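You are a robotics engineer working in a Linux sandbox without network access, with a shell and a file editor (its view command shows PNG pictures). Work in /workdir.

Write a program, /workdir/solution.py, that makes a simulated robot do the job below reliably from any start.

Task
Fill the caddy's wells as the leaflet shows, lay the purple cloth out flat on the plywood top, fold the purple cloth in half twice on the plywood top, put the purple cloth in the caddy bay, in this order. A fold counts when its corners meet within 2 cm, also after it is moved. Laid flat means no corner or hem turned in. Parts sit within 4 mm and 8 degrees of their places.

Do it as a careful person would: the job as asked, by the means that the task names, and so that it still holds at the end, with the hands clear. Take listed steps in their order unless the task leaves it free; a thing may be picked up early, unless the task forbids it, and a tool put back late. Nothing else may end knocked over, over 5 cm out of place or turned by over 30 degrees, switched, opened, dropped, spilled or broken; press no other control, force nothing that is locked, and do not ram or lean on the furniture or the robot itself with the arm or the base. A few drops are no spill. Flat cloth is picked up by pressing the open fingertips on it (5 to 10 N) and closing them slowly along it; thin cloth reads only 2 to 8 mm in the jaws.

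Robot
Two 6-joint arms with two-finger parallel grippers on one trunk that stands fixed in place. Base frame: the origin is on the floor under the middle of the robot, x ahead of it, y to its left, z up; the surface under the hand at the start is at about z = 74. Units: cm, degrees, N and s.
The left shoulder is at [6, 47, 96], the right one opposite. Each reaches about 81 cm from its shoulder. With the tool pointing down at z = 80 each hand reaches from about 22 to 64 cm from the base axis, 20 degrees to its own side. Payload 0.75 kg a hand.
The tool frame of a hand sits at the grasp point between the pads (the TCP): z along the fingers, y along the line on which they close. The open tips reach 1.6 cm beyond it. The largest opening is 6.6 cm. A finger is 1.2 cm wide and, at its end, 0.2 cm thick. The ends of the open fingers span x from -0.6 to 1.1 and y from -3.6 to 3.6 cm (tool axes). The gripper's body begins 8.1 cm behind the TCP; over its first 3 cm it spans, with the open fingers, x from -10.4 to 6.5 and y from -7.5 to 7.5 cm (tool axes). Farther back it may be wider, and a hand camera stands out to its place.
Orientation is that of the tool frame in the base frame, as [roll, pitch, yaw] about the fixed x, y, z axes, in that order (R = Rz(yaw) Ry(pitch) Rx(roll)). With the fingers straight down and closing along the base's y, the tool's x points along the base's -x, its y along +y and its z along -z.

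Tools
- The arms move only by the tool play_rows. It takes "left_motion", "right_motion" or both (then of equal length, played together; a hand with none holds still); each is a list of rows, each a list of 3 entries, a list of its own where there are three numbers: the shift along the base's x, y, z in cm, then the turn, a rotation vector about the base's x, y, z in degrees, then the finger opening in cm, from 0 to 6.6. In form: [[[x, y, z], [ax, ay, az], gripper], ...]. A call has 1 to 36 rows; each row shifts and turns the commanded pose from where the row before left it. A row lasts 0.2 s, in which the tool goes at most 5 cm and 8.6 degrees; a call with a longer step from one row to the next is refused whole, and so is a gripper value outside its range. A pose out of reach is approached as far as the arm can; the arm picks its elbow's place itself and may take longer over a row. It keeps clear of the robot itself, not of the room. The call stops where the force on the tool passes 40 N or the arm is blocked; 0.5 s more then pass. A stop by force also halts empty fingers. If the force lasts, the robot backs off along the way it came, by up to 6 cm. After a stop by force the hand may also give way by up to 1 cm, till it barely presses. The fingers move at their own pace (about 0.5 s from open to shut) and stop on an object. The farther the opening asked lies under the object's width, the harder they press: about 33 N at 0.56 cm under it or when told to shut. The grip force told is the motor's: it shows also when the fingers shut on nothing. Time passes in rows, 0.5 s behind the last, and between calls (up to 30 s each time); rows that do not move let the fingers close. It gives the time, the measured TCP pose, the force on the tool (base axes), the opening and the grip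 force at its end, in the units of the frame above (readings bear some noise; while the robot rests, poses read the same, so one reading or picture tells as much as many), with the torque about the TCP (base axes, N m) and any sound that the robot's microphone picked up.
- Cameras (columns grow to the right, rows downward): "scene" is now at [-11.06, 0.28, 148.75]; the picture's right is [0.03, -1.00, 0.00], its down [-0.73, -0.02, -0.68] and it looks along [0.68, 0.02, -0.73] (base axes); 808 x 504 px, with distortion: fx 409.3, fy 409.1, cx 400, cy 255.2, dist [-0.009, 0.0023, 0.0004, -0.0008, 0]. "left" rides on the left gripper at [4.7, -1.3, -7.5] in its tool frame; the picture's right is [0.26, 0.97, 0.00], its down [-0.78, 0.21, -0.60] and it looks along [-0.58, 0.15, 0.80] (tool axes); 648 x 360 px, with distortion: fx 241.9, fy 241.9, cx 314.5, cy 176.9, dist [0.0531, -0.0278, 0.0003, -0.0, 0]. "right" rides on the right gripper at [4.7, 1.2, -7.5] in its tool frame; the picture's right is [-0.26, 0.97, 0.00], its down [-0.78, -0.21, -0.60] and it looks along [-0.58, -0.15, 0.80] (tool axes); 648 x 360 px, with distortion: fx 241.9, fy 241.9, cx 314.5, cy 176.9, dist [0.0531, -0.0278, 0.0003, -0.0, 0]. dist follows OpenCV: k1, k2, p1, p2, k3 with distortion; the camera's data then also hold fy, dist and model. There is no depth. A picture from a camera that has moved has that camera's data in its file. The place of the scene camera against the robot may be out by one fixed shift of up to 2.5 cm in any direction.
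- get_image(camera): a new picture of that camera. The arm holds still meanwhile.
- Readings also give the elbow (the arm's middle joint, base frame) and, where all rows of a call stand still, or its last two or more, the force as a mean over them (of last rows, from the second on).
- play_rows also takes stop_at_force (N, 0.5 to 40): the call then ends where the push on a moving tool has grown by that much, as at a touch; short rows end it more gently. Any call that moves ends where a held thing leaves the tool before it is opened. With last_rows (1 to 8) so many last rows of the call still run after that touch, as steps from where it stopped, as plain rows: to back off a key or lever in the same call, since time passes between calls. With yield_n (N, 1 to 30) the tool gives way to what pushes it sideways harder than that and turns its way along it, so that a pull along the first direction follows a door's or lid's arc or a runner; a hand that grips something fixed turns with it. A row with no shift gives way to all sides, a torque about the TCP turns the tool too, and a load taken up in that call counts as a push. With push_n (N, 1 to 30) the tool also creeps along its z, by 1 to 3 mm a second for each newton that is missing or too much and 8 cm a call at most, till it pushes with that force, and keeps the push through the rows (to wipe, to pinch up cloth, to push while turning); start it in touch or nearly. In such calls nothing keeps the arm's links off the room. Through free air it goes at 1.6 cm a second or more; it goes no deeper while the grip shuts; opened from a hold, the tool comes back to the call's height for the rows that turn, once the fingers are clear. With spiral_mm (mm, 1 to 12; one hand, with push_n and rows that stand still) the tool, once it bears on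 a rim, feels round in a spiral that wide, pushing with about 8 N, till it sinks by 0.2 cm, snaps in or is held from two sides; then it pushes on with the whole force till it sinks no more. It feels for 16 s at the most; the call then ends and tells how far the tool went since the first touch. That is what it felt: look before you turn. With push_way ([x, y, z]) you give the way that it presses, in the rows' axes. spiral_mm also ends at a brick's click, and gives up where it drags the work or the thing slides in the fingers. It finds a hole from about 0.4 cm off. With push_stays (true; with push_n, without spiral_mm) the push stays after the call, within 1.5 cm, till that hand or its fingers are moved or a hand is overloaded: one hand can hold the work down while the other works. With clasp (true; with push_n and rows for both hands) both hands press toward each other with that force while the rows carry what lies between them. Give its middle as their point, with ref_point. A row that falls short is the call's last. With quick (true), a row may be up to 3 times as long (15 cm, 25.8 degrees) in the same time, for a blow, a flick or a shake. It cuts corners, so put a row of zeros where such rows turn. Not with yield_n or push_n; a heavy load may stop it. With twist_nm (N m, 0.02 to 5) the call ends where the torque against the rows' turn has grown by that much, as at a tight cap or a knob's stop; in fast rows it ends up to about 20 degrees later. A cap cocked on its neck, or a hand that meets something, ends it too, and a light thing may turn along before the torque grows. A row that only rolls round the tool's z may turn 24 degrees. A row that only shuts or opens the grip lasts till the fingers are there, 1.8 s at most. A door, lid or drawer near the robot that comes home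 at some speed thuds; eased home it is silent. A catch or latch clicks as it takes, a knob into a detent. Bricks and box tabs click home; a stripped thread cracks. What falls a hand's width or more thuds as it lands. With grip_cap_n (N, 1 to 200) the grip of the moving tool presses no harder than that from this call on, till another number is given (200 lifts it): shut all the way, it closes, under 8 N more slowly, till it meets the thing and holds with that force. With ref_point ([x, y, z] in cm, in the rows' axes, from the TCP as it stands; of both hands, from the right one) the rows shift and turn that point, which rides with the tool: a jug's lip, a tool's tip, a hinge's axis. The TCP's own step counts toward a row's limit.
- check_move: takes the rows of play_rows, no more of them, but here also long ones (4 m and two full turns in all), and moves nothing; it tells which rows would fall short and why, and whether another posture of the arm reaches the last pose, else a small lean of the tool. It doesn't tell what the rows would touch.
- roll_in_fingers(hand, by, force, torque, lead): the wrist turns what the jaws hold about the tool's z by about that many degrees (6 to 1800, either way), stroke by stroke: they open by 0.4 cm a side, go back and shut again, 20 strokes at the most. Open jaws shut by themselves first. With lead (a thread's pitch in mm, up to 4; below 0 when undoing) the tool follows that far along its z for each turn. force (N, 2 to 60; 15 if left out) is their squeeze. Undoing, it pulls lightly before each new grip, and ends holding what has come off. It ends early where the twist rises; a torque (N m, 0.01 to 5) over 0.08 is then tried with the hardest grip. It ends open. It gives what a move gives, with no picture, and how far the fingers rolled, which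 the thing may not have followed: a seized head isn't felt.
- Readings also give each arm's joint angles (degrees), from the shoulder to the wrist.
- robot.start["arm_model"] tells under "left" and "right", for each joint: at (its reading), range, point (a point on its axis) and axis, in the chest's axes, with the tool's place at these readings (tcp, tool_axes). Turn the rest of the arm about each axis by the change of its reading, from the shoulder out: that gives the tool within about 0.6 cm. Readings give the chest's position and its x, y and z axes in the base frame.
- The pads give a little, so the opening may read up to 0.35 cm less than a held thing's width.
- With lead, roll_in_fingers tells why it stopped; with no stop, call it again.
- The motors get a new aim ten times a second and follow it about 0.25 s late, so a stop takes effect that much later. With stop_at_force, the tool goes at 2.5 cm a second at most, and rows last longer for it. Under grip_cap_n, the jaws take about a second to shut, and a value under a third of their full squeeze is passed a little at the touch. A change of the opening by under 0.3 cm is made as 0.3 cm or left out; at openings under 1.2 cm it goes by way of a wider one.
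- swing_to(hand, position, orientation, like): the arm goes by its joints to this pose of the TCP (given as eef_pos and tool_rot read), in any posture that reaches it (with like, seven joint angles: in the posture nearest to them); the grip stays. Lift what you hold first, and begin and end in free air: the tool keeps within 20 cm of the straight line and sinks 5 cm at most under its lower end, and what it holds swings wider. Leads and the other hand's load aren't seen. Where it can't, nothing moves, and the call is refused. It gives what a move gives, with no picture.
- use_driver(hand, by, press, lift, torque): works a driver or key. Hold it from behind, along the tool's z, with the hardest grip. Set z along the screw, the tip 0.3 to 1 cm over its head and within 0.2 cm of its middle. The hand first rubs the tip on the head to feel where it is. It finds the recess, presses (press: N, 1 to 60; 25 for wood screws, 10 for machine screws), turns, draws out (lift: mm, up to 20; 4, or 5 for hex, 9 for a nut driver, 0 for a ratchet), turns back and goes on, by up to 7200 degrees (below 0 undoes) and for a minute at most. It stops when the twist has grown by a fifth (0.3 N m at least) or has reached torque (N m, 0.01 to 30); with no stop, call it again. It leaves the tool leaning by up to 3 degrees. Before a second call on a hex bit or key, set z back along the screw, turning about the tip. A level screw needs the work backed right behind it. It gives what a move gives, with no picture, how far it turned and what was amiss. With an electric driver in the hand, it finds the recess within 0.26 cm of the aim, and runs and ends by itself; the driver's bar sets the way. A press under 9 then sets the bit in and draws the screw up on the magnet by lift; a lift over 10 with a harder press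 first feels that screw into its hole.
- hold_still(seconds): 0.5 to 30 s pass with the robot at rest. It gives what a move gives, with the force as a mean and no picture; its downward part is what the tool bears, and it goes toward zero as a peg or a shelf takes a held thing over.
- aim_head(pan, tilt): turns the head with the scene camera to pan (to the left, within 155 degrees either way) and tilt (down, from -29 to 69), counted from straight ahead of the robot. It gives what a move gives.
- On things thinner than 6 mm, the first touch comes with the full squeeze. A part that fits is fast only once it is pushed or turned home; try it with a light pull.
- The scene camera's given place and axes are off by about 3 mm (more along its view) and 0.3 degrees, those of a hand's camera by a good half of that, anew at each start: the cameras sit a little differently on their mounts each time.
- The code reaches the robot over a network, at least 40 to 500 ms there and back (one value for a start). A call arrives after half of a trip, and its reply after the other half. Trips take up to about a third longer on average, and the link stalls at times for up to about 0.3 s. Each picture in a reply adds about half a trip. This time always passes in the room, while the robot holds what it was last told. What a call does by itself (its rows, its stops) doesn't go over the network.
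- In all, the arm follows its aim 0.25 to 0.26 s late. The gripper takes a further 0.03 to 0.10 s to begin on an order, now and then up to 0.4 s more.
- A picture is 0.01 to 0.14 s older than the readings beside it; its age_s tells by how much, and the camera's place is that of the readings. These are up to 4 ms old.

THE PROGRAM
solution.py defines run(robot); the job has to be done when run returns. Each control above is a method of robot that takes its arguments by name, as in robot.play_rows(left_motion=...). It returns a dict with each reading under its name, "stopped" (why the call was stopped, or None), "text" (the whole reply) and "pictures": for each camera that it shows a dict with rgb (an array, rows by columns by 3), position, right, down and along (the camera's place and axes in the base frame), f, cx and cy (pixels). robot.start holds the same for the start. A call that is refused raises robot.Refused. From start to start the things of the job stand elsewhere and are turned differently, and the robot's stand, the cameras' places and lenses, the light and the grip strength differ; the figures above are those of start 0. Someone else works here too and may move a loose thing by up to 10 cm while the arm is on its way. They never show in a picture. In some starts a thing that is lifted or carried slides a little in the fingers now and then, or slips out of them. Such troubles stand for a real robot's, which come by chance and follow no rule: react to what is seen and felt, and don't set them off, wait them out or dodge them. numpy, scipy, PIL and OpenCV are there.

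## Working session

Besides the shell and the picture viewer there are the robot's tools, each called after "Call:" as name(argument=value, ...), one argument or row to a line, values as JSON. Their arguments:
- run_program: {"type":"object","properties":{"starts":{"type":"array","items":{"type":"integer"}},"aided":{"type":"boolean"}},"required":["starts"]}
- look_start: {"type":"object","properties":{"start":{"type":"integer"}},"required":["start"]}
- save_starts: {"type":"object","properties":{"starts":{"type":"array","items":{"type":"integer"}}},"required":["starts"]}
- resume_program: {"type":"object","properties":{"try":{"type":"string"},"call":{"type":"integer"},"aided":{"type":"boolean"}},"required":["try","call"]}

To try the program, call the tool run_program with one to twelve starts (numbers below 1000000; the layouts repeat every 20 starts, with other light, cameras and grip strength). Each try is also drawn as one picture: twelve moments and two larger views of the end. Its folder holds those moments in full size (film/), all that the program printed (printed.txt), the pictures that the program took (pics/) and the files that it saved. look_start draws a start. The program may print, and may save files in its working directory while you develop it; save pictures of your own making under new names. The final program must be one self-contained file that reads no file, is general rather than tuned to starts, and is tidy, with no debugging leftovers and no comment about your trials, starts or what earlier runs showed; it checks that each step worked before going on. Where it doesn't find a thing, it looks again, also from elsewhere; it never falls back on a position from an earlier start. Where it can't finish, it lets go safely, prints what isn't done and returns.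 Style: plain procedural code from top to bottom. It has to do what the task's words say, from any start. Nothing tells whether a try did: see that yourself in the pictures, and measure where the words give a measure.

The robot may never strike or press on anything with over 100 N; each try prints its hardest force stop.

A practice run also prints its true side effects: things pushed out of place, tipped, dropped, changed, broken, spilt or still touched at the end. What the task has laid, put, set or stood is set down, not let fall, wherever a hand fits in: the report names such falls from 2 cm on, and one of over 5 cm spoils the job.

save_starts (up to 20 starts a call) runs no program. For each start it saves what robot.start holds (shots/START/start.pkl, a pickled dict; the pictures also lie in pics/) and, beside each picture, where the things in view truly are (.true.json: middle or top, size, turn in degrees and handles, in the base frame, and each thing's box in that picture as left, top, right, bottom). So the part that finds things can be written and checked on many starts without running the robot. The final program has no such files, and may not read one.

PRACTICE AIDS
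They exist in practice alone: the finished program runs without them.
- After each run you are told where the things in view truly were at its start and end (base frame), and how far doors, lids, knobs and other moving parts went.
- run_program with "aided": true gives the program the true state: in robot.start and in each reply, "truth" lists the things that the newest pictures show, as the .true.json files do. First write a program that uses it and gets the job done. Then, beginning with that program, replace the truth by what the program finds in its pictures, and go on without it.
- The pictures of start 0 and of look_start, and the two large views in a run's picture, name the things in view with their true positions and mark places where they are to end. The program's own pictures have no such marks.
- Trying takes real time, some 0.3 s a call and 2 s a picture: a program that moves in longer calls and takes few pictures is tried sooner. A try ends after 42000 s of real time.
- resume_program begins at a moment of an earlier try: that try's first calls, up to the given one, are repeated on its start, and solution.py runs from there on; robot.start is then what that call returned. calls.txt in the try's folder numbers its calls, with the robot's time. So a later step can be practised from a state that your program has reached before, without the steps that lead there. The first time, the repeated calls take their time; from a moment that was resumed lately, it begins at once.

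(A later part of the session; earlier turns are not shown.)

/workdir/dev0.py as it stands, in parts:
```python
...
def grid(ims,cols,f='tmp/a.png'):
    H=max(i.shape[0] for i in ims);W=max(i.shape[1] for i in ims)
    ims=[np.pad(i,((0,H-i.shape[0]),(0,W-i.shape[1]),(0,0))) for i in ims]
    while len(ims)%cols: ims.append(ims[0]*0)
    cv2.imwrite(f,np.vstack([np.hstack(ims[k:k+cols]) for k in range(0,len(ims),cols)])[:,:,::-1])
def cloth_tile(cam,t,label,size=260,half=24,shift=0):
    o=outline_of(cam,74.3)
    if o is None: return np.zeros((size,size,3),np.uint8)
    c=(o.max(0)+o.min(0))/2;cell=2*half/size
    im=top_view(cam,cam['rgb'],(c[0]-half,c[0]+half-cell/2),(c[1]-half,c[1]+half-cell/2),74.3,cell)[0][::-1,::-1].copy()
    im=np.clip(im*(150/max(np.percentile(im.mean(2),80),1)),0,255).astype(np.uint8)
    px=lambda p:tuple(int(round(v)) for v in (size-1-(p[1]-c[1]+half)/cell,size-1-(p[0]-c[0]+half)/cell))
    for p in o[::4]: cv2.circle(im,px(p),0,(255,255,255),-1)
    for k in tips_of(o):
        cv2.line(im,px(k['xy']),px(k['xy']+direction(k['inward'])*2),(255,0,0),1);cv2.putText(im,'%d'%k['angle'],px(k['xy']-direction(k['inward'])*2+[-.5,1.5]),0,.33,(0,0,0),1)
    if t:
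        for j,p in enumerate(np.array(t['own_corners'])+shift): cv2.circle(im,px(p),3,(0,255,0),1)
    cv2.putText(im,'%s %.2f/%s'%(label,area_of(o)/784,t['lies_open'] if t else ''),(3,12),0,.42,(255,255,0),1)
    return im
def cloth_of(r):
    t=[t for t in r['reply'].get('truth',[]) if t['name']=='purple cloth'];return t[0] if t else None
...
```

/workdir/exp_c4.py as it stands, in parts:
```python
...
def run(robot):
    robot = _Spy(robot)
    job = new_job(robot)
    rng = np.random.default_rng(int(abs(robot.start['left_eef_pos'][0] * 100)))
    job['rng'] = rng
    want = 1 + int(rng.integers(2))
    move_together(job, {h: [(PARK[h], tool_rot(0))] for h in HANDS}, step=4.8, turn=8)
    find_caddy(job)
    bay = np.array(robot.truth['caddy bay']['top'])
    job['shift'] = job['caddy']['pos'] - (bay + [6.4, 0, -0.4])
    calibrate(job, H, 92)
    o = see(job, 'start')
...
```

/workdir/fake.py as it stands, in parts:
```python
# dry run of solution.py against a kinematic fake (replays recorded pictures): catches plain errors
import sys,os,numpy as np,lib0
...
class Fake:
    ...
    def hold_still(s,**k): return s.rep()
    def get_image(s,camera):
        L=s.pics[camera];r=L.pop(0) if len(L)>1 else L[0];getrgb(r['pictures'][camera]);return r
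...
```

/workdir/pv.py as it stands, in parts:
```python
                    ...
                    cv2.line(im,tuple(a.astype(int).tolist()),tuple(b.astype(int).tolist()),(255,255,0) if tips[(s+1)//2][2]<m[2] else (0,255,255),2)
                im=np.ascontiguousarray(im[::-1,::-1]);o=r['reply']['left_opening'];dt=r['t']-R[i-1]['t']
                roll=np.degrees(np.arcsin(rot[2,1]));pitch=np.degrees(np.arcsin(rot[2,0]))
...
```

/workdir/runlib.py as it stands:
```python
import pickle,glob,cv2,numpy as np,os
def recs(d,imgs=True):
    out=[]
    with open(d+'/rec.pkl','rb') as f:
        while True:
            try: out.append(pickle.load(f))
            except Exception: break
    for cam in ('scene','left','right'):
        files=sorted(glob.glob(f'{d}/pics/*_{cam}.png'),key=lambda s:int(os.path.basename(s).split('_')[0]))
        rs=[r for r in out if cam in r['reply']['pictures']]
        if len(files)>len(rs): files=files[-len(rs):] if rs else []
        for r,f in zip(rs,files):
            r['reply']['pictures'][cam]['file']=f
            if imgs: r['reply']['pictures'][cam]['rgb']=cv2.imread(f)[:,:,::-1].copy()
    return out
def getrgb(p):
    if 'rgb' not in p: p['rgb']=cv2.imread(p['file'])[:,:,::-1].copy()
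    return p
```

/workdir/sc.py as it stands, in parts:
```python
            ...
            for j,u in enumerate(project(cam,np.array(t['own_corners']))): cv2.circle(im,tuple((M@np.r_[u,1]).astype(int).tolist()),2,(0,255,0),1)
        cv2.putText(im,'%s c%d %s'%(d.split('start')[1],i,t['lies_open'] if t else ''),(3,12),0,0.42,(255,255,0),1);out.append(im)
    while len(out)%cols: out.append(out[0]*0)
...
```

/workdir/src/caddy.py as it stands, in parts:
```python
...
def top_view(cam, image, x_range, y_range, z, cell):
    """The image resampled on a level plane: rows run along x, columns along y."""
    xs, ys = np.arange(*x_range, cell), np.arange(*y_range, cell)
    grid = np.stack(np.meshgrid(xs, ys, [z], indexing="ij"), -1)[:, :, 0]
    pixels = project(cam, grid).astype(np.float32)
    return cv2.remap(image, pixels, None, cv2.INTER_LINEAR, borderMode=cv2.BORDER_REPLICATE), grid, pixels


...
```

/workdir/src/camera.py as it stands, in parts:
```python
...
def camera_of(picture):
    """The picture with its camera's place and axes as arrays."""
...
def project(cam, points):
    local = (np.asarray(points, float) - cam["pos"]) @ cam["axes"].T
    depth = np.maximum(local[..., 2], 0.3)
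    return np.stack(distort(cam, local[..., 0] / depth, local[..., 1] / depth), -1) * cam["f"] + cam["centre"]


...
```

Call:
run_program(
  starts=[0,1,2,3,4,5,6,7,8,9,10,11],
  aided=true,
)

```text
start 0: the program ran to its end; ended at 180 s after 96 calls; force stops 0; side effects: none; picture: runs/010_start0/film.png
truly, at the start (base frame, cm): wax tin middle [55.3, -43.1, 76.4], turned 98.0 degrees; pocket lube can middle [37.5, -25.8, 79.6], turned -174.0 degrees; tyre sealant bottle middle [45.8, -27.6, 78.6], turned 15.0 degrees; chrome polish bottle middle [60.4, -29.5, 78.9], turned -147.0 degrees; visor spray bottle middle [39.7, -39.2, 79.0], turned 44.0 degrees; touch-up paint bottle middle [24.1, -35.3, 77.4], turned 37.0 degrees; spare bulb case middle [54.1, -33.9, 76.9], turned -157.0 degrees; purple cloth middle [45.9, 27.6, 75.6], its own corners [[41.9, 27.5, 74.1], [43.1, 16.3, 74.1], [39.7, 25.5, 74.1], [56.3, 39.9, 74.6]], 29% lying open; plywood top top [56.0, 0.0, 74.0], turned -90.0 degrees; caddy bay top [34.6, -10.0, 74.4], turned -90.0 degrees; care kit caddy middle [41.0, -10.0, 75.5], turned -90.0 degrees
truly, at the end (base frame, cm): wax tin middle [55.3, -43.1, 76.4], turned 98.0 degrees; pocket lube can middle [37.5, -25.8, 79.6], turned -174.0 degrees; tyre sealant bottle middle [45.8, -27.6, 78.6], turned 15.0 degrees; chrome polish bottle middle [60.4, -29.5, 78.9], turned -147.0 degrees; visor spray bottle middle [39.7, -39.2, 79.0], turned 44.0 degrees; touch-up paint bottle middle [24.1, -35.3, 77.4], turned 37.0 degrees; spare bulb case middle [54.1, -33.9, 76.9], turned -157.0 degrees; purple cloth middle [52.8, 27.3, 74.5], its own corners [[60.0, 39.1, 74.1], [35.5, 34.6, 74.3], [46.5, 7.3, 74.2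], [70.3, 24.3, 74.1]], 79% lying open; plywood top top [56.0, 0.0, 74.0], turned -90.0 degrees; caddy bay top [34.6, -10.0, 74.4], turned -90.0 degrees

start 1: the program ran to its end; ended at 178 s after 99 calls; force stops 0; side effects: none; picture: runs/010_start1/film.png
truly, at the start (base frame, cm): wax tin middle [49.6, -29.5, 76.4], turned -86.0 degrees; pocket lube can middle [69.6, -33.7, 79.6], turned -148.0 degrees; tyre sealant bottle middle [36.4, -26.4, 78.6], turned -109.0 degrees; chrome polish bottle middle [53.6, -41.4, 78.9], turned -84.0 degrees; visor spray bottle middle [41.5, -46.8, 79.0], turned -127.0 degrees; touch-up paint bottle middle [40.9, -34.1, 77.4], turned -115.0 degrees; spare bulb case middle [65.3, -26.2, 76.9], turned -170.0 degrees; purple cloth middle [45.6, 29.3, 76.3], its own corners [[40.9, 27.5, 74.1], [48.2, 20.4, 74.1], [40.1, 25.0, 78.2], [50.5, 41.7, 74.3]], 21% lying open; plywood top top [66.0, 0.0, 74.0], turned -90.0 degrees; caddy bay top [44.6, -10.0, 74.4], turned -90.0 degrees
truly, at the end (base frame, cm): wax tin middle [49.6, -29.5, 76.4], turned -86.0 degrees; pocket lube can middle [69.6, -33.7, 79.6], turned -148.0 degrees; tyre sealant bottle middle [36.4, -26.4, 78.6], turned -109.0 degrees; chrome polish bottle middle [53.6, -41.4, 78.9], turned -84.0 degrees; visor spray bottle middle [41.5, -46.8, 79.0], turned -127.0 degrees; touch-up paint bottle middle [40.9, -34.1, 77.4], turned -115.0 degrees; spare bulb case middle [65.3, -26.2, 76.9], turned -170.0 degrees; purple cloth middle [60.4, 43.4, 75.1], its own corners [[52.5, 43.1, 74.9], [61.0, 39.7, 75.4], [62.3, 53.5, 74.1], [70.0, 40.2, 74.7]], 27% lying open; plywood top top [66.0, 0.0, 74.0], turned -90.0 degrees; caddy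 bay top [44.6, -10.0, 74.4], turned -90.0 degrees

start 2: the program ran to its end; ended at 250 s after 110 calls; force stops 0; side effects: none; picture: runs/010_start2/film.png
truly, at the start (base frame, cm): wax tin middle [60.1, -22.1, 76.4], turned 41.0 degrees; pocket lube can middle [63.3, -10.5, 79.6], turned -146.0 degrees; tyre sealant bottle middle [37.9, -22.1, 78.6], turned 34.0 degrees; chrome polish bottle middle [51.4, -28.2, 78.9], turned 168.0 degrees; visor spray bottle middle [44.4, -35.3, 79.0], turned 24.0 degrees; touch-up paint bottle middle [33.4, -30.0, 77.4], turned -111.0 degrees; spare bulb case middle [28.4, -26.4, 76.9], turned 8.0 degrees; purple cloth middle [45.5, 37.0, 76.0], its own corners [[40.5, 36.5, 74.1], [46.9, 29.7, 74.1], [47.5, 31.3, 77.4], [48.8, 49.8, 74.1]], 23% lying open; plywood top top [56.0, 10.0, 74.0], turned -90.0 degrees; caddy bay top [34.6, 0.0, 74.4], turned -90.0 degrees; care kit caddy middle [41.0, 0.0, 75.5], turned -90.0 degrees
truly, at the end (base frame, cm): wax tin middle [60.1, -22.1, 76.4], turned 41.0 degrees; pocket lube can middle [63.3, -10.5, 79.6], turned -146.0 degrees; tyre sealant bottle middle [37.9, -22.1, 78.6], turned 34.0 degrees; chrome polish bottle middle [51.4, -28.2, 78.9], turned 168.0 degrees; visor spray bottle middle [44.4, -35.3, 79.0], turned 24.0 degrees; touch-up paint bottle middle [33.4, -30.0, 77.4], turned -111.0 degrees; spare bulb case middle [28.4, -26.4, 76.9], turned 8.0 degrees; purple cloth middle [54.0, 30.3, 74.5], its own corners [[48.4, 50.0, 74.1], [34.9, 23.9, 74.1], [61.8, 17.9, 74.1], [72.4, 33.6, 75.8]], 84% lying open; plywood top top [56.0, 10.0, 74.0], turned -90.0 degrees; caddy bay top [34.6, 0.0, 74.4], turned -90.0 degrees

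start 3: the program ran to its end; ended at 192 s after 112 calls; force stops 1, the hardest at 42 N; side effects: none; picture: runs/010_start3/film.png
truly, at the start (base frame, cm): wax tin middle [57.4, -27.3, 76.4], turned 2.0 degrees; pocket lube can middle [41.8, -40.7, 79.6], turned 141.0 degrees; tyre sealant bottle middle [28.7, -23.2, 78.6], turned -77.0 degrees; chrome polish bottle middle [49.5, -27.8, 78.9], turned -168.0 degrees; visor spray bottle middle [26.0, -30.8, 79.0], turned -125.0 degrees; touch-up paint bottle middle [44.4, -20.7, 77.4], turned -94.0 degrees; spare bulb case middle [27.0, -37.5, 76.9], turned 156.0 degrees; purple cloth middle [39.1, 26.7, 76.2], its own corners [[34.0, 25.8, 74.1], [38.4, 16.9, 74.1], [33.3, 25.3, 77.5], [47.1, 34.4, 74.1]], 20% lying open; plywood top top [51.0, 5.0, 74.0], turned -90.0 degrees; caddy bay top [29.6, -5.0, 74.4], turned -90.0 degrees; care kit caddy middle [36.0, -5.0, 75.5], turned -90.0 degrees; leaflet middle [70.7, 2.0, 87.3], turned -83.0 degrees
truly, at the end (base frame, cm): wax tin middle [57.4, -27.3, 76.4], turned 2.0 degrees; pocket lube can middle [41.8, -40.7, 79.6], turned 141.0 degrees; tyre sealant bottle middle [28.7, -23.2, 78.6], turned -77.0 degrees; chrome polish bottle middle [49.5, -27.8, 78.9], turned -168.0 degrees; visor spray bottle middle [26.0, -30.8, 79.0], turned -125.0 degrees; touch-up paint bottle middle [44.4, -20.7, 77.4], turned -94.0 degrees; spare bulb case middle [27.0, -37.5, 76.9], turned 156.0 degrees; purple cloth middle [44.3, 43.2, 74.3], its own corners [[46.7, 23.6, 75.4], [52.2, 52.3, 74.2], [40.8, 63.4, 74.1], [25.0, 39.0, 74.6]], 83% lying open; plywood top top [51.0, 5.0, 74.0], turned -90.0 degrees; caddy bay top [29.6, -5.0,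 74.4], turned -90.0 degrees

start 4: the program ran to its end; ended at 225 s after 110 calls; force stops 0; side effects: none; picture: runs/010_start4/film.png
truly, at the start (base frame, cm): wax tin middle [48.7, -23.3, 76.4], turned -123.0 degrees; pocket lube can middle [60.2, -28.7, 79.6], turned -139.0 degrees; tyre sealant bottle middle [34.4, -42.9, 78.6], turned -73.0 degrees; chrome polish bottle middle [41.8, -32.4, 78.9], turned 102.0 degrees; visor spray bottle middle [36.8, -23.8, 79.0], turned 19.0 degrees; touch-up paint bottle middle [60.8, -21.6, 77.4], turned 4.0 degrees; spare bulb case middle [42.4, -41.9, 76.9], turned 158.0 degrees; purple cloth middle [45.1, 33.6, 75.9], its own corners [[40.6, 33.2, 74.1], [46.2, 25.1, 74.1], [39.3, 28.9, 77.4], [52.1, 44.9, 74.1]], 22% lying open; plywood top top [61.0, 5.0, 74.0], turned -90.0 degrees; caddy bay top [39.6, -5.0, 74.4], turned -90.0 degrees; care kit caddy middle [46.0, -5.0, 75.5], turned -90.0 degrees
truly, at the end (base frame, cm): wax tin middle [48.7, -23.3, 76.4], turned -123.0 degrees; pocket lube can middle [60.2, -28.7, 79.6], turned -139.0 degrees; tyre sealant bottle middle [34.4, -42.9, 78.6], turned -73.0 degrees; chrome polish bottle middle [41.8, -32.4, 78.9], turned 102.0 degrees; visor spray bottle middle [36.8, -23.8, 79.0], turned 19.0 degrees; touch-up paint bottle middle [60.8, -21.6, 77.4], turned 4.0 degrees; spare bulb case middle [42.4, -41.9, 76.9], turned 158.0 degrees; purple cloth middle [50.9, 32.6, 75.3], its own corners [[50.6, 35.9, 74.3], [47.3, 26.3, 74.4], [59.3, 35.8, 74.8], [46.8, 33.9, 74.4]], 20% lying open; plywood top top [61.0, 5.0, 74.0], turned -90.0 degrees; caddy bay top [39.6, -5.0, 74.4], turned -90.0 degrees; care kit caddy middle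 [46.0, -5.0, 75.5], turned -90.0 degrees

start 5: the program ran to its end; ended at 194 s after 98 calls; force stops 0; side effects: none; picture: runs/010_start5/film.png
truly, at the start (base frame, cm): wax tin middle [28.1, -33.2, 76.4], turned -1.0 degrees; pocket lube can middle [34.9, -23.2, 79.6], turned -101.0 degrees; tyre sealant bottle middle [59.2, -11.7, 78.6], turned -112.0 degrees; chrome polish bottle middle [25.5, -23.9, 78.9], turned 4.0 degrees; visor spray bottle middle [49.7, -35.4, 79.0], turned -97.0 degrees; touch-up paint bottle middle [43.9, -26.3, 77.4], turned -35.0 degrees; spare bulb case middle [29.7, -47.8, 76.9], turned -41.0 degrees; purple cloth middle [37.9, 32.3, 75.9], its own corners [[33.6, 32.7, 74.1], [38.8, 24.6, 74.1], [31.8, 29.0, 77.5], [44.4, 43.9, 74.1]], 21% lying open; plywood top top [51.0, 5.0, 74.0], turned -90.0 degrees; caddy bay top [29.6, -5.0, 74.4], turned -90.0 degrees; care kit caddy middle [36.0, -5.0, 75.5], turned -90.0 degrees
truly, at the end (base frame, cm): wax tin middle [28.1, -33.2, 76.4], turned -1.0 degrees; pocket lube can middle [34.9, -23.2, 79.6], turned -101.0 degrees; tyre sealant bottle middle [59.2, -11.7, 78.6], turned -112.0 degrees; chrome polish bottle middle [25.5, -23.9, 78.9], turned 4.0 degrees; visor spray bottle middle [49.7, -35.4, 79.0], turned -97.0 degrees; touch-up paint bottle middle [43.9, -26.3, 77.4], turned -35.0 degrees; spare bulb case middle [29.7, -47.8, 76.9], turned -41.0 degrees; purple cloth middle [49.0, 48.6, 74.3], its own corners [[29.2, 41.7, 74.1], [43.3, 67.5, 74.1], [69.2, 54.1, 74.8], [55.9, 39.4, 74.1]], 87% lying open; plywood top top [51.0, 5.0, 74.0], turned -90.0 degrees; caddy bay top [29.6, -5.0, 74.4], turned -90.0 degrees

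start 6: the program ran to its end; ended at 232 s after 106 calls; force stops 0; side effects: none; picture: runs/010_start6/film.png
truly, at the start (base frame, cm): wax tin middle [41.9, -43.8, 76.4], turned 94.0 degrees; pocket lube can middle [32.0, -47.8, 79.6], turned 12.0 degrees; tyre sealant bottle middle [34.4, -38.2, 78.6], turned -178.0 degrees; chrome polish bottle middle [50.7, -43.6, 78.9], turned 71.0 degrees; visor spray bottle middle [65.9, -35.0, 79.0], turned 144.0 degrees; touch-up paint bottle middle [44.1, -53.9, 77.4], turned 45.0 degrees; spare bulb case middle [50.7, -36.0, 76.9], turned 78.0 degrees; purple cloth middle [42.4, 11.0, 76.1], its own corners [[38.2, 8.9, 74.1], [45.3, 1.6, 74.1], [37.3, 6.4, 77.3], [50.3, 18.9, 74.1]], 21% lying open; plywood top top [61.0, -10.0, 74.0], turned -90.0 degrees; caddy bay top [39.6, -20.0, 74.4], turned -90.0 degrees; care kit caddy middle [46.0, -20.0, 75.5], turned -90.0 degrees
truly, at the end (base frame, cm): wax tin middle [41.9, -43.8, 76.4], turned 94.0 degrees; pocket lube can middle [32.0, -47.8, 79.6], turned 12.0 degrees; tyre sealant bottle middle [34.4, -38.2, 78.6], turned -178.0 degrees; chrome polish bottle middle [50.7, -43.6, 78.9], turned 71.0 degrees; visor spray bottle middle [65.9, -35.0, 79.0], turned 144.0 degrees; touch-up paint bottle middle [44.1, -53.9, 77.4], turned 45.0 degrees; spare bulb case middle [50.7, -36.0, 76.9], turned 78.0 degrees; purple cloth middle [48.2, 31.5, 74.3], its own corners [[35.3, 45.3, 74.1], [60.6, 46.1, 74.1], [63.7, 18.2, 74.1], [35.9, 18.8, 75.0]], 89% lying open; plywood top top [61.0, -10.0, 74.0], turned -90.0 degrees; caddy bay top [39.6, -20.0, 74.4], turned -90.0 degrees

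start 7: the program ran to its end; ended at 218 s after 122 calls; force stops 0; side effects: none; picture: runs/010_start7/film.png
truly, at the start (base frame, cm): wax tin middle [64.3, -21.4, 76.4], turned -116.0 degrees; pocket lube can middle [44.5, -26.2, 79.6], turned 109.0 degrees; tyre sealant bottle middle [23.4, -43.3, 78.6], turned 64.0 degrees; chrome polish bottle middle [44.2, -39.4, 78.9], turned -116.0 degrees; visor spray bottle middle [35.0, -20.8, 79.0], turned -67.0 degrees; touch-up paint bottle middle [36.5, -29.7, 77.4], turned 4.0 degrees; spare bulb case middle [23.0, -28.9, 76.9], turned -113.0 degrees; purple cloth middle [36.8, 22.0, 76.5], its own corners [[32.2, 20.3, 74.1], [37.4, 11.9, 74.1], [31.1, 18.4, 77.7], [40.7, 33.4, 74.1]], 20% lying open; plywood top top [51.0, 5.0, 74.0], turned -90.0 degrees; caddy bay top [29.6, -5.0, 74.4], turned -90.0 degrees; care kit caddy middle [36.0, -5.0, 75.5], turned -90.0 degrees; leaflet middle [68.5, 5.8, 87.3], turned -94.0 degrees
truly, at the end (base frame, cm): wax tin middle [64.3, -21.4, 76.4], turned -116.0 degrees; pocket lube can middle [44.5, -26.2, 79.6], turned 109.0 degrees; tyre sealant bottle middle [23.4, -43.3, 78.6], turned 64.0 degrees; chrome polish bottle middle [44.2, -39.4, 78.9], turned -116.0 degrees; visor spray bottle middle [35.0, -20.8, 79.0], turned -67.0 degrees; touch-up paint bottle middle [36.5, -29.7, 77.4], turned 4.0 degrees; spare bulb case middle [23.0, -28.9, 76.9], turned -113.0 degrees; purple cloth middle [39.2, 52.4, 74.6], its own corners [[46.7, 39.9, 75.0], [29.8, 44.4, 74.6], [40.1, 60.2, 75.5], [57.3, 53.2, 74.3]], 63% lying open; plywood top top [51.0, 5.0, 74.0], turned -90.0 degrees; caddy bay top [29.6, -5.0, 74.4], turned -90.0 degrees

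start 8: the program ran to its end; ended at 207 s after 96 calls; force stops 0; side effects: none; picture: runs/010_start8/film.png
truly, at the start (base frame, cm): wax tin middle [39.9, -30.1, 76.4], turned -152.0 degrees; pocket lube can middle [73.6, -28.4, 79.6], turned -55.0 degrees; tyre sealant bottle middle [58.9, -24.6, 78.6], turned -64.0 degrees; chrome polish bottle middle [48.8, -26.7, 78.9], turned 54.0 degrees; visor spray bottle middle [40.3, -21.2, 79.0], turned -109.0 degrees; touch-up paint bottle middle [72.2, -20.5, 77.4], turned 179.0 degrees; spare bulb case middle [48.1, -43.5, 76.9], turned 43.0 degrees; purple cloth middle [52.5, 27.5, 76.3], its own corners [[48.2, 27.2, 74.1], [55.1, 20.8, 74.1], [49.6, 23.5, 80.8], [50.2, 41.1, 74.1]], 21% lying open; plywood top top [61.0, 5.0, 74.0], turned -90.0 degrees; caddy bay top [39.6, -5.0, 74.4], turned -90.0 degrees; care kit caddy middle [46.0, -5.0, 75.5], turned -90.0 degrees
truly, at the end (base frame, cm): wax tin middle [39.9, -30.1, 76.4], turned -152.0 degrees; pocket lube can middle [73.6, -28.4, 79.6], turned -55.0 degrees; tyre sealant bottle middle [58.9, -24.6, 78.6], turned -64.0 degrees; chrome polish bottle middle [48.8, -26.7, 78.9], turned 54.0 degrees; visor spray bottle middle [40.3, -21.2, 79.0], turned -109.0 degrees; touch-up paint bottle middle [72.2, -20.5, 77.4], turned 179.0 degrees; spare bulb case middle [48.1, -43.5, 76.9], turned 43.0 degrees; purple cloth middle [59.7, 33.0, 74.5], its own corners [[66.6, 15.9, 74.1], [77.5, 42.6, 74.3], [65.9, 34.3, 74.1], [44.1, 24.9, 74.3]], 71% lying open; plywood top top [61.0, 5.0, 74.0], turned -90.0 degrees; caddy bay top [39.6, -5.0, 74.4], turned -90.0 degrees

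start 9: the program ran to its end; ended at 254 s after 98 calls; force stops 0; side effects: none; picture: runs/010_start9/film.png
truly, at the start (base frame, cm): wax tin middle [53.9, -26.1, 76.4], turned -19.0 degrees; pocket lube can middle [64.7, -21.3, 79.6], turned 82.0 degrees; tyre sealant bottle middle [43.3, -37.3, 78.6], turned -103.0 degrees; chrome polish bottle middle [33.3, -38.2, 78.9], turned 72.0 degrees; visor spray bottle middle [58.5, -33.6, 79.0], turned -166.0 degrees; touch-up paint bottle middle [44.8, -22.2, 77.4], turned 95.0 degrees; spare bulb case middle [33.8, -28.1, 76.9], turned -171.0 degrees; purple cloth middle [46.6, 23.2, 75.9], its own corners [[42.3, 23.7, 74.1], [46.7, 16.7, 74.1], [42.5, 20.7, 74.8], [56.2, 34.4, 75.0]], 21% lying open; plywood top top [61.0, 5.0, 74.0], turned -90.0 degrees; caddy bay top [39.6, -5.0, 74.4], turned -90.0 degrees; care kit caddy middle [46.0, -5.0, 75.5], turned -90.0 degrees
truly, at the end (base frame, cm): wax tin middle [53.9, -26.1, 76.4], turned -19.0 degrees; pocket lube can middle [64.7, -21.3, 79.6], turned 82.0 degrees; tyre sealant bottle middle [43.3, -37.3, 78.6], turned -103.0 degrees; chrome polish bottle middle [33.3, -38.2, 78.9], turned 72.0 degrees; visor spray bottle middle [58.5, -33.6, 79.0], turned -166.0 degrees; touch-up paint bottle middle [44.8, -22.2, 77.4], turned 95.0 degrees; spare bulb case middle [33.8, -28.1, 76.9], turned -171.0 degrees; purple cloth middle [64.5, 48.7, 74.4], its own corners [[57.6, 57.9, 74.1], [48.4, 45.9, 74.6], [74.8, 35.1, 74.1], [79.9, 57.1, 74.2]], 77% lying open; plywood top top [61.0, 5.0, 74.0], turned -90.0 degrees; caddy bay top [39.6, -5.0, 74.4], turned -90.0 degrees

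start 10: the program ran to its end; ended at 249 s after 107 calls; force stops 0; side effects: none; picture: runs/010_start10/film.png
truly, at the start (base frame, cm): wax tin middle [40.5, -29.7, 76.4], turned -179.0 degrees; pocket lube can middle [53.0, -30.2, 79.6], turned -27.0 degrees; tyre sealant bottle middle [44.7, -42.1, 78.6], turned 19.0 degrees; chrome polish bottle middle [61.8, -24.2, 78.9], turned -173.0 degrees; visor spray bottle middle [68.2, -35.7, 79.0], turned 31.0 degrees; touch-up paint bottle middle [60.0, -36.5, 77.4], turned -35.0 degrees; spare bulb case middle [30.3, -37.4, 76.9], turned -26.0 degrees; purple cloth middle [47.3, 30.5, 75.6], its own corners [[41.7, 30.1, 74.1], [48.6, 22.5, 74.1], [53.1, 21.9, 74.1], [53.0, 43.5, 74.3]], 29% lying open; plywood top top [61.0, 0.0, 74.0], turned -90.0 degrees; caddy bay top [39.6, -10.0, 74.4], turned -90.0 degrees; care kit caddy middle [46.0, -10.0, 75.5], turned -90.0 degrees
truly, at the end (base frame, cm): wax tin middle [40.5, -29.7, 76.4], turned -179.0 degrees; pocket lube can middle [53.0, -30.2, 79.6], turned -27.0 degrees; tyre sealant bottle middle [44.7, -42.1, 78.6], turned 19.0 degrees; chrome polish bottle middle [61.8, -24.2, 78.9], turned -173.0 degrees; visor spray bottle middle [68.2, -35.7, 79.0], turned 31.0 degrees; touch-up paint bottle middle [60.0, -36.5, 77.4], turned -35.0 degrees; spare bulb case middle [30.3, -37.4, 76.9], turned -26.0 degrees; purple cloth middle [45.1, 18.7, 75.3], its own corners [[31.7, 14.3, 74.8], [49.4, 11.5, 74.1], [60.2, 22.4, 74.8], [40.0, 27.1, 74.4]], 52% lying open; plywood top top [61.0, 0.0, 74.0], turned -90.0 degrees; caddy bay top [39.6, -10.0, 74.4], turned -90.0 degrees

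start 11: the program ran to its end; ended at 196 s after 112 calls; force stops 0; side effects: none; picture: runs/010_start11/film.png
truly, at the start (base frame, cm): wax tin middle [44.6, -42.6, 76.4], turned 159.0 degrees; pocket lube can middle [58.5, -22.7, 79.6], turned 136.0 degrees; tyre sealant bottle middle [36.4, -25.2, 78.6], turned -156.0 degrees; chrome polish bottle middle [62.5, -32.9, 78.9], turned -101.0 degrees; visor spray bottle middle [46.1, -26.4, 79.0], turned 90.0 degrees; touch-up paint bottle middle [49.5, -20.0, 77.4], turned 116.0 degrees; spare bulb case middle [50.8, -32.9, 76.9], turned 134.0 degrees; purple cloth middle [46.6, 36.1, 76.4], its own corners [[42.0, 35.8, 74.1], [47.1, 29.5, 74.1], [40.1, 33.8, 74.1], [45.8, 48.7, 74.1]], 20% lying open; plywood top top [61.0, 5.0, 74.0], turned -90.0 degrees; caddy bay top [39.6, -5.0, 74.4], turned -90.0 degrees; care kit caddy middle [46.0, -5.0, 75.5], turned -90.0 degrees
truly, at the end (base frame, cm): wax tin middle [44.6, -42.6, 76.4], turned 159.0 degrees; pocket lube can middle [58.5, -22.7, 79.6], turned 136.0 degrees; tyre sealant bottle middle [36.4, -25.2, 78.6], turned -156.0 degrees; chrome polish bottle middle [62.5, -32.9, 78.9], turned -101.0 degrees; visor spray bottle middle [46.1, -26.4, 79.0], turned 90.0 degrees; touch-up paint bottle middle [49.5, -20.0, 77.4], turned 116.0 degrees; spare bulb case middle [50.8, -32.9, 76.9], turned 134.0 degrees; purple cloth middle [52.9, 39.4, 75.1], its own corners [[50.2, 33.8, 74.7], [62.1, 40.5, 74.4], [52.8, 48.8, 74.1], [58.1, 35.4, 74.7]], 26% lying open; plywood top top [61.0, 5.0, 74.0], turned -90.0 degrees; caddy bay top [39.6, -5.0, 74.4], turned -90.0 degrees; care kit caddy middle [46.0, -5.0, 75.5], turned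 -90.0 degrees
```

```bash
cd /workdir && cat > tv.py <<'E'
# tv.py cols size dirs : top views of the scene pictures taken with the hand open and away; red = cloth contact path that follows
from dev0 import *
cols,size=int(sys.argv[1]),int(sys.argv[2]);out=[]
for d in sys.argv[3:]:
    sl='0:'
    if ':' in d: d,sl=d.split(':',1)
    R=recs('runs/'+d,False);A=[];last=R[0]['reply']
    for i,r in enumerate(R):
        if 'left_eef_pos' in r['reply']: last=r['reply']
        if r['name']=='get_image' and 'scene' in r['reply']['pictures'] and (last['left_eef_pos'][1]>54 and last['left_eef_pos'][0]<36 or 'all' in sl): A.append((i,r))
    P=eval('P[%s]'%sl.replace('all',''),dict(P=A[1:]))
    bay=[t for t in R[0]['reply']['truth'] if t['name']=='caddy bay'][0]['top']
    for i,r in P:
        cam=camera_of(getrgb(r['reply']['pictures']['scene']));t=cloth_of(r)
        x0,y0,W=22,bay[1]+8,66;cell=W/size;H=int(size*.86)
        im=top_view(cam,cam['rgb'],(x0,x0+H*cell-cell/2),(y0,y0+W-cell/2),74.5,cell)[0][::-1,::-1].copy()
        im=np.clip(im*(150/max(np.percentile(im.mean(2),70),1)),0,255).astype(np.uint8)
        px=lambda p:(int(size-1-(p[1]-y0)/cell),int(H-1-(p[0]-x0)/cell))
        if t:
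            for j,p in enumerate(t['own_corners']): cv2.putText(im,str(j),(px(p)[0]-3,px(p)[1]+3),0,.35,(0,255,0) if p[2]<74.25 else (255,255,255),1)
        nxt=[k for k,_ in A if k>i]
        path=[q['reply']['left_eef_pos'] for q in R[i:(nxt[0] if nxt else len(R))] if q['reply'].get('left_opening',9)<1.5 and q['reply']['left_eef_pos'][2]<84 or q['reply'].get('left_eef_pos',[0,0,99])[2]<77]
        if path:
            cv2.circle(im,px(path[0]),3,(255,0,0),1);cv2.polylines(im,[np.array([px(p) for p in path])],False,(255,0,0),1)
        cv2.putText(im,'%s c%d %s'%(d.split('start')[1],i,t['lies_open'] if t else ''),(3,12),0,0.42,(255,255,0),1);out.append(im)
    while len(out)%cols: out.append(out[0]*0)
grid(out,cols)
E
python3 tv.py 9 220 010_start0:1:10 010_start4:1:10 010_start8:1:10 010_start1:1:10 010_start5:1:10 010_start11:1:10; for s in 0 1 2 3 4 5 6 7 8 9 10 11; do echo $s $(grep -h variant runs/010_start$s/log.txt | cut -d' ' -f6-) $(grep -h SEE runs/010_start$s/log.txt | awk '{print $7}'); done
```

```text
0 ('open', 0, 1, 5, 9) 0.29 0.42 0.41 0.43 0.53 0.61 0.78 0.79 0.82 0.79
1 ('shut', 0, 1, 5, 6) 0.21 0.44 0.53 0.67 0.83 0.78 1.0 0.45 0.27
2 ('pinch', 0, 1, 5, 9) 0.23 0.48 0.46 0.73 0.82 0.89 0.85 0.87 0.87 0.84
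3 ('open', 1, 1, 5, 6) 0.2 0.31 0.39 0.41 0.41 0.71 0.79 0.78 0.79 0.83
4 ('open', 0, 0, 8, 9) 0.22 0.31 0.4 0.52 0.58 0.76 0.76 0.86 0.96 0.42 0.2
5 ('shut', 0, 1, 3, 9) 0.21 0.33 0.36 0.46 0.55 0.87 0.86 0.86 0.86 0.87
6 ('pinch', 0, 1, 5, 6) 0.21 0.37 0.49 0.51 0.6 0.65 0.75 0.86 0.94 0.89
7 ('shut', 1, 1, 5, 9) 0.2 0.43 0.37 0.2 0.21 0.39 0.24 0.27 0.47 0.63
8 ('open', 0, 1, 3, 6) 0.21 0.41 0.45 0.49 0.5 0.56 0.62 0.62 0.69 0.71
9 ('pinch', 0, 0, 5, 9) 0.21 0.55 0.51 0.59 0.63 0.65 0.66 0.72 0.7 0.77
10 ('pinch', 1, 0, 5, 9) 0.29 0.39 0.4 0.22 0.29 0.32 0.46 0.4 0.45 0.52
11 ('shut', 0, 0, 8, 6) 0.2 0.4 0.47 0.7 0.96 0.96 0.96 0.96 0.98 0.97 0.46 0.26
```

View /workdir/tmp/a.png

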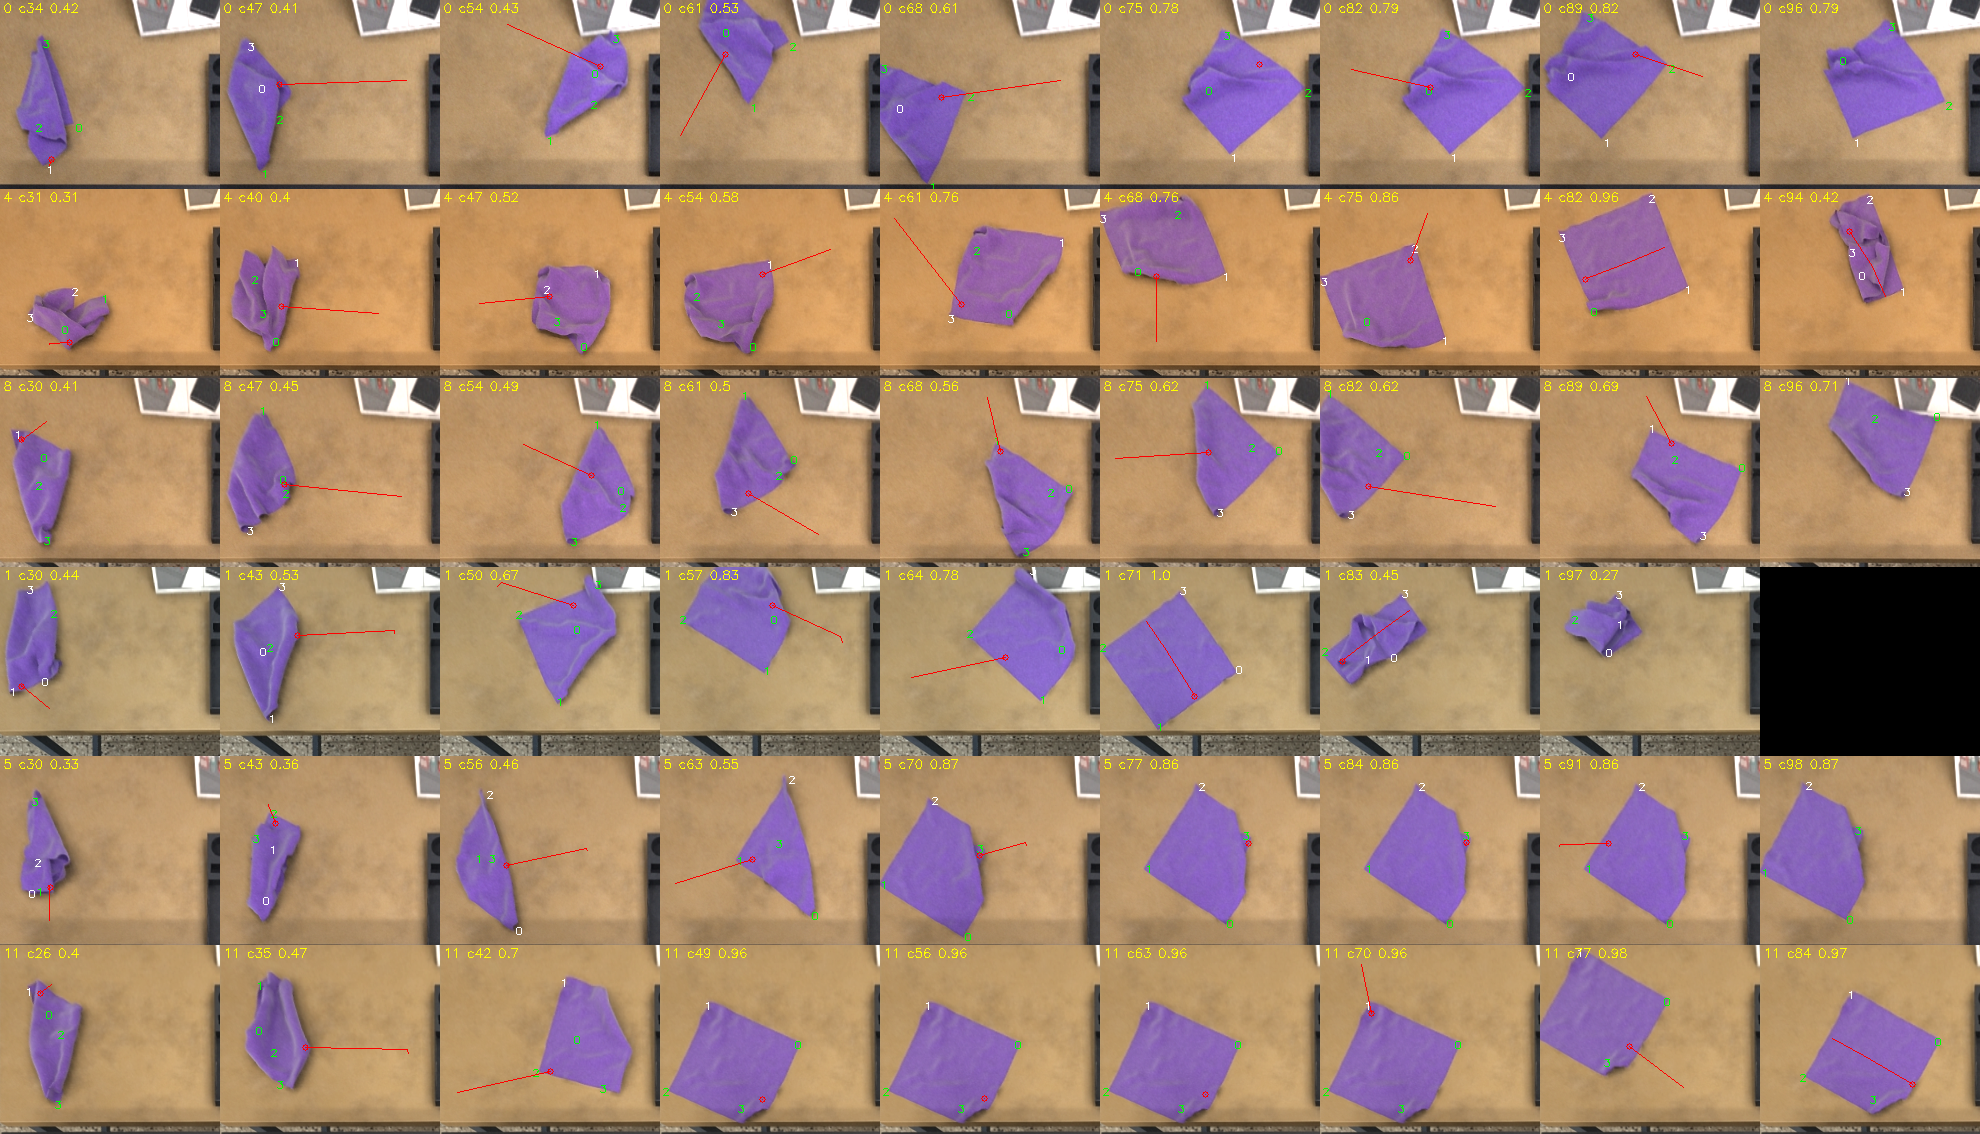

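```bash
cd /workdir
for s in 1 4 11; do grep -A30 "flat sides" runs/010_start$s/log.txt | grep -v closer | cut -c1-190; done; python3 - <<'E'
from dev0 import *
out=[]
for d,c0 in (('010_start1',71),('010_start4',82),('010_start11',84)):
    R=recs('runs/'+d,False);c=None;row=[]
    for i,r in enumerate(R):
        if i>=c0 and r['name']=='get_image' and 'scene' in r['reply']['pictures']:
            cam=camera_of(getrgb(r['reply']['pictures']['scene']));t=cloth_of(r)
            if c is None: c=project(cam,np.array(t['centre']))
            s=1.75;M=np.array([[s,0,140-s*c[0]],[0,s,140-s*c[1]]])
            im=cv2.warpAffine(cam['rgb'],M,(280,230),flags=cv2.INTER_CUBIC);im=np.clip(im*(150/max(np.percentile(im.mean(2),70),1)),0,255).astype(np.uint8)
            for j,u in enumerate(project(cam,np.array(t['own_corners']))): cv2.putText(im,str(j),tuple((M@np.r_[u,1]+[-3,3]).astype(int).tolist()),0,.4,(0,255,0),1)
            row.append(im)
    out+=(row+[row[0]*0]*7)[:7]
grid(out,7)
E
```

```text
[71 130 825] flat sides [29.97, 30.1]
[73 132 832] fold mode 1 way 36.0 cost 4.11 -54.0 0 [38.38, 34.85] high 6
[75 141 905] pinch 0 from 5.0 [39.91, 35.96] pressed [-0.91, 1.07, 0.06] opening 0.24 dt 7.2
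[76 144 927] carried 0.24
[77 144 930] halfway [[44.2, 34.8, 74.1], [42.9, 45.1, 74.1], [52.5, 63.2, 74.1], [69.9, 39.3, 74.7]]
[78 146 948] carried 0.24
[79 146 950] before release [[50.7, 42.4, 74.4], [50.0, 50.3, 75.1], [52.4, 63.2, 74.1], [70.0, 39.3, 74.7]]
[83 151 975] SEE fold1 open 0.45 area 0.44 top 76.9 [[50.7, 42.4, 74.4], [50.1, 50.3, 75.0], [52.4, 63.2, 74.1], [70.0, 39.3, 74.7]] sides [19.5, 7.9, 13.1, 29.7]
[87 156 990] fold mode 1 way -54.0 cost 25.61 36.0 20 [48.31, 60.31] high 6
[89 166 1056] pinch 0 from 5.0 [49.43, 58.77] pressed [0.12, -0.29, 0.13] opening 0.28 dt 7.7
[90 168 1076] carried 0.32
[91 168 1078] halfway [[50.5, 44.5, 74.4], [55.8, 46.7, 74.7], [55.6, 63.1, 74.4], [69.3, 41.8, 74.7]]
[92 170 1092] carried 0.32
[93 170 1094] before release [[52.3, 43.8, 74.8], [60.9, 40.5, 75.4], [61.8, 54.1, 74.1], [69.7, 40.9, 74.7]]
[97 176 1115] SEE fold2 open 0.27 area 0.27 top 78.3 [[52.2, 43.9, 74.9], [60.7, 40.5, 75.4], [62.0, 54.3, 74.1], [69.7, 41.0, 74.7]] sides [17.7, 9.2, 13.9, 15.4]
[82 172 1050] flat sides [30.31, 30.36]
[84 175 1055] fold mode 1 way 292.0 cost 6.64 382.0 0 [50.12, 56.56] high 9
[86 186 1111] pinch 0 from 5.0 [50.83, 54.8] pressed [0.12, -0.73, 0.26] opening 0.24 dt 8.1
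[87 189 1136] carried 0.24
[88 189 1139] halfway [[52.6, 44.7, 74.2], [47.2, 25.5, 74.4], [74.5, 35.8, 74.3], [56.7, 47.2, 74.3]]
[89 191 1160] carried 0.24
[90 191 1164] before release [[52.1, 37.5, 74.8], [47.1, 25.3, 74.4], [74.8, 35.4, 74.3], [58.8, 40.5, 76.7]]
[94 198 1188] SEE fold1 open 0.42 area 0.41 top 77.0 [[52.0, 37.5, 74.6], [47.1, 25.3, 74.4], [74.7, 35.4, 74.3], [58.8, 40.6, 76.7]] sides [7.8, 13.1, 29.4, 16.9]
[98 204 1204] fold mode 1 way 202.0 cost 507.04 292.0 0 [72.29, 41.7] high 9
[100 209 1252] pinch 0 from 5.0 [70.53, 40.99] pressed [-4.85, 0.86, 0.37] opening 0.81 dt 2.8
[101 212 1287] carried 0.39
[102 212 1291] halfway [[52.4, 37.1, 74.3], [47.2, 25.8, 74.4], [65.7, 40.0, 74.1], [51.5, 34.8, 77.4]]
[103 215 1317] carried 0.4
[104 215 1321] before release [[50.5, 35.2, 74.3], [47.1, 25.7, 74.6], [59.1, 35.0, 75.3], [46.5, 33.2, 74.4]]
[108 221 1366] SEE fold2 open 0.2 area 0.2 top 79.1 [[50.4, 35.3, 74.3], [47.1, 25.7, 74.4], [59.1, 35.2, 74.8], [46.6, 33.3, 74.4]] sides [4.3, 10.2, 15.3, 12.6]
[84 144 801] flat sides [29.77, 30.7]
[86 147 808] fold mode 1 way 61.0 cost 2.05 -29.0 0 [36.78, 21.81] high 6
[88 162 903] pinch 0 from 5.0 [37.7, 23.47] pressed [-0.97, -0.09, 0.27] opening 0.25 dt 12.6
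[89 165 927] carried 0.25
[90 165 929] halfway [[43.8, 26.0, 74.1], [62.9, 38.7, 74.3], [37.8, 53.4, 74.1], [33.9, 37.9, 75.5]]
[91 167 946] carried 0.25
[92 167 949] before release [[49.1, 32.8, 74.4], [63.0, 38.8, 74.4], [37.8, 53.5, 74.1], [37.8, 44.6, 74.4]]
[96 171 972] SEE fold1 open 0.46 area 0.45 top 76.6 [[49.1, 32.7, 74.5], [63.0, 38.8, 74.4], [37.8, 53.5, 74.1], [37.4, 44.9, 74.3]] sides [16.9, 15.2, 29.2, 8.6]
[100 177 986] fold mode 1 way -29.0 cost 6.51 61.0 0 [34.56, 48.61] high 6
[102 182 1030] pinch 0 from 5.0 [36.22, 47.69] pressed [-0.14, -0.41, 0.41] opening 0.3 dt 3.6
[103 185 1052] carried 0.3
[104 185 1054] halfway [[48.5, 33.2, 74.6], [61.9, 39.9, 74.4], [46.7, 52.5, 74.1], [50.6, 38.7, 78.5]]
[105 187 1069] carried 0.3
[106 187 1071] before release [[50.7, 32.7, 74.6], [62.5, 39.4, 74.4], [53.1, 47.7, 74.1], [58.5, 34.5, 74.4]]
[110 192 1096] SEE fold2 open 0.26 area 0.27 top 78.3 [[50.6, 32.7, 74.7], [62.5, 39.4, 74.4], [53.2, 47.7, 74.1], [58.5, 34.3, 74.7]] sides [8.1, 13.7, 12.5, 14.4]
```

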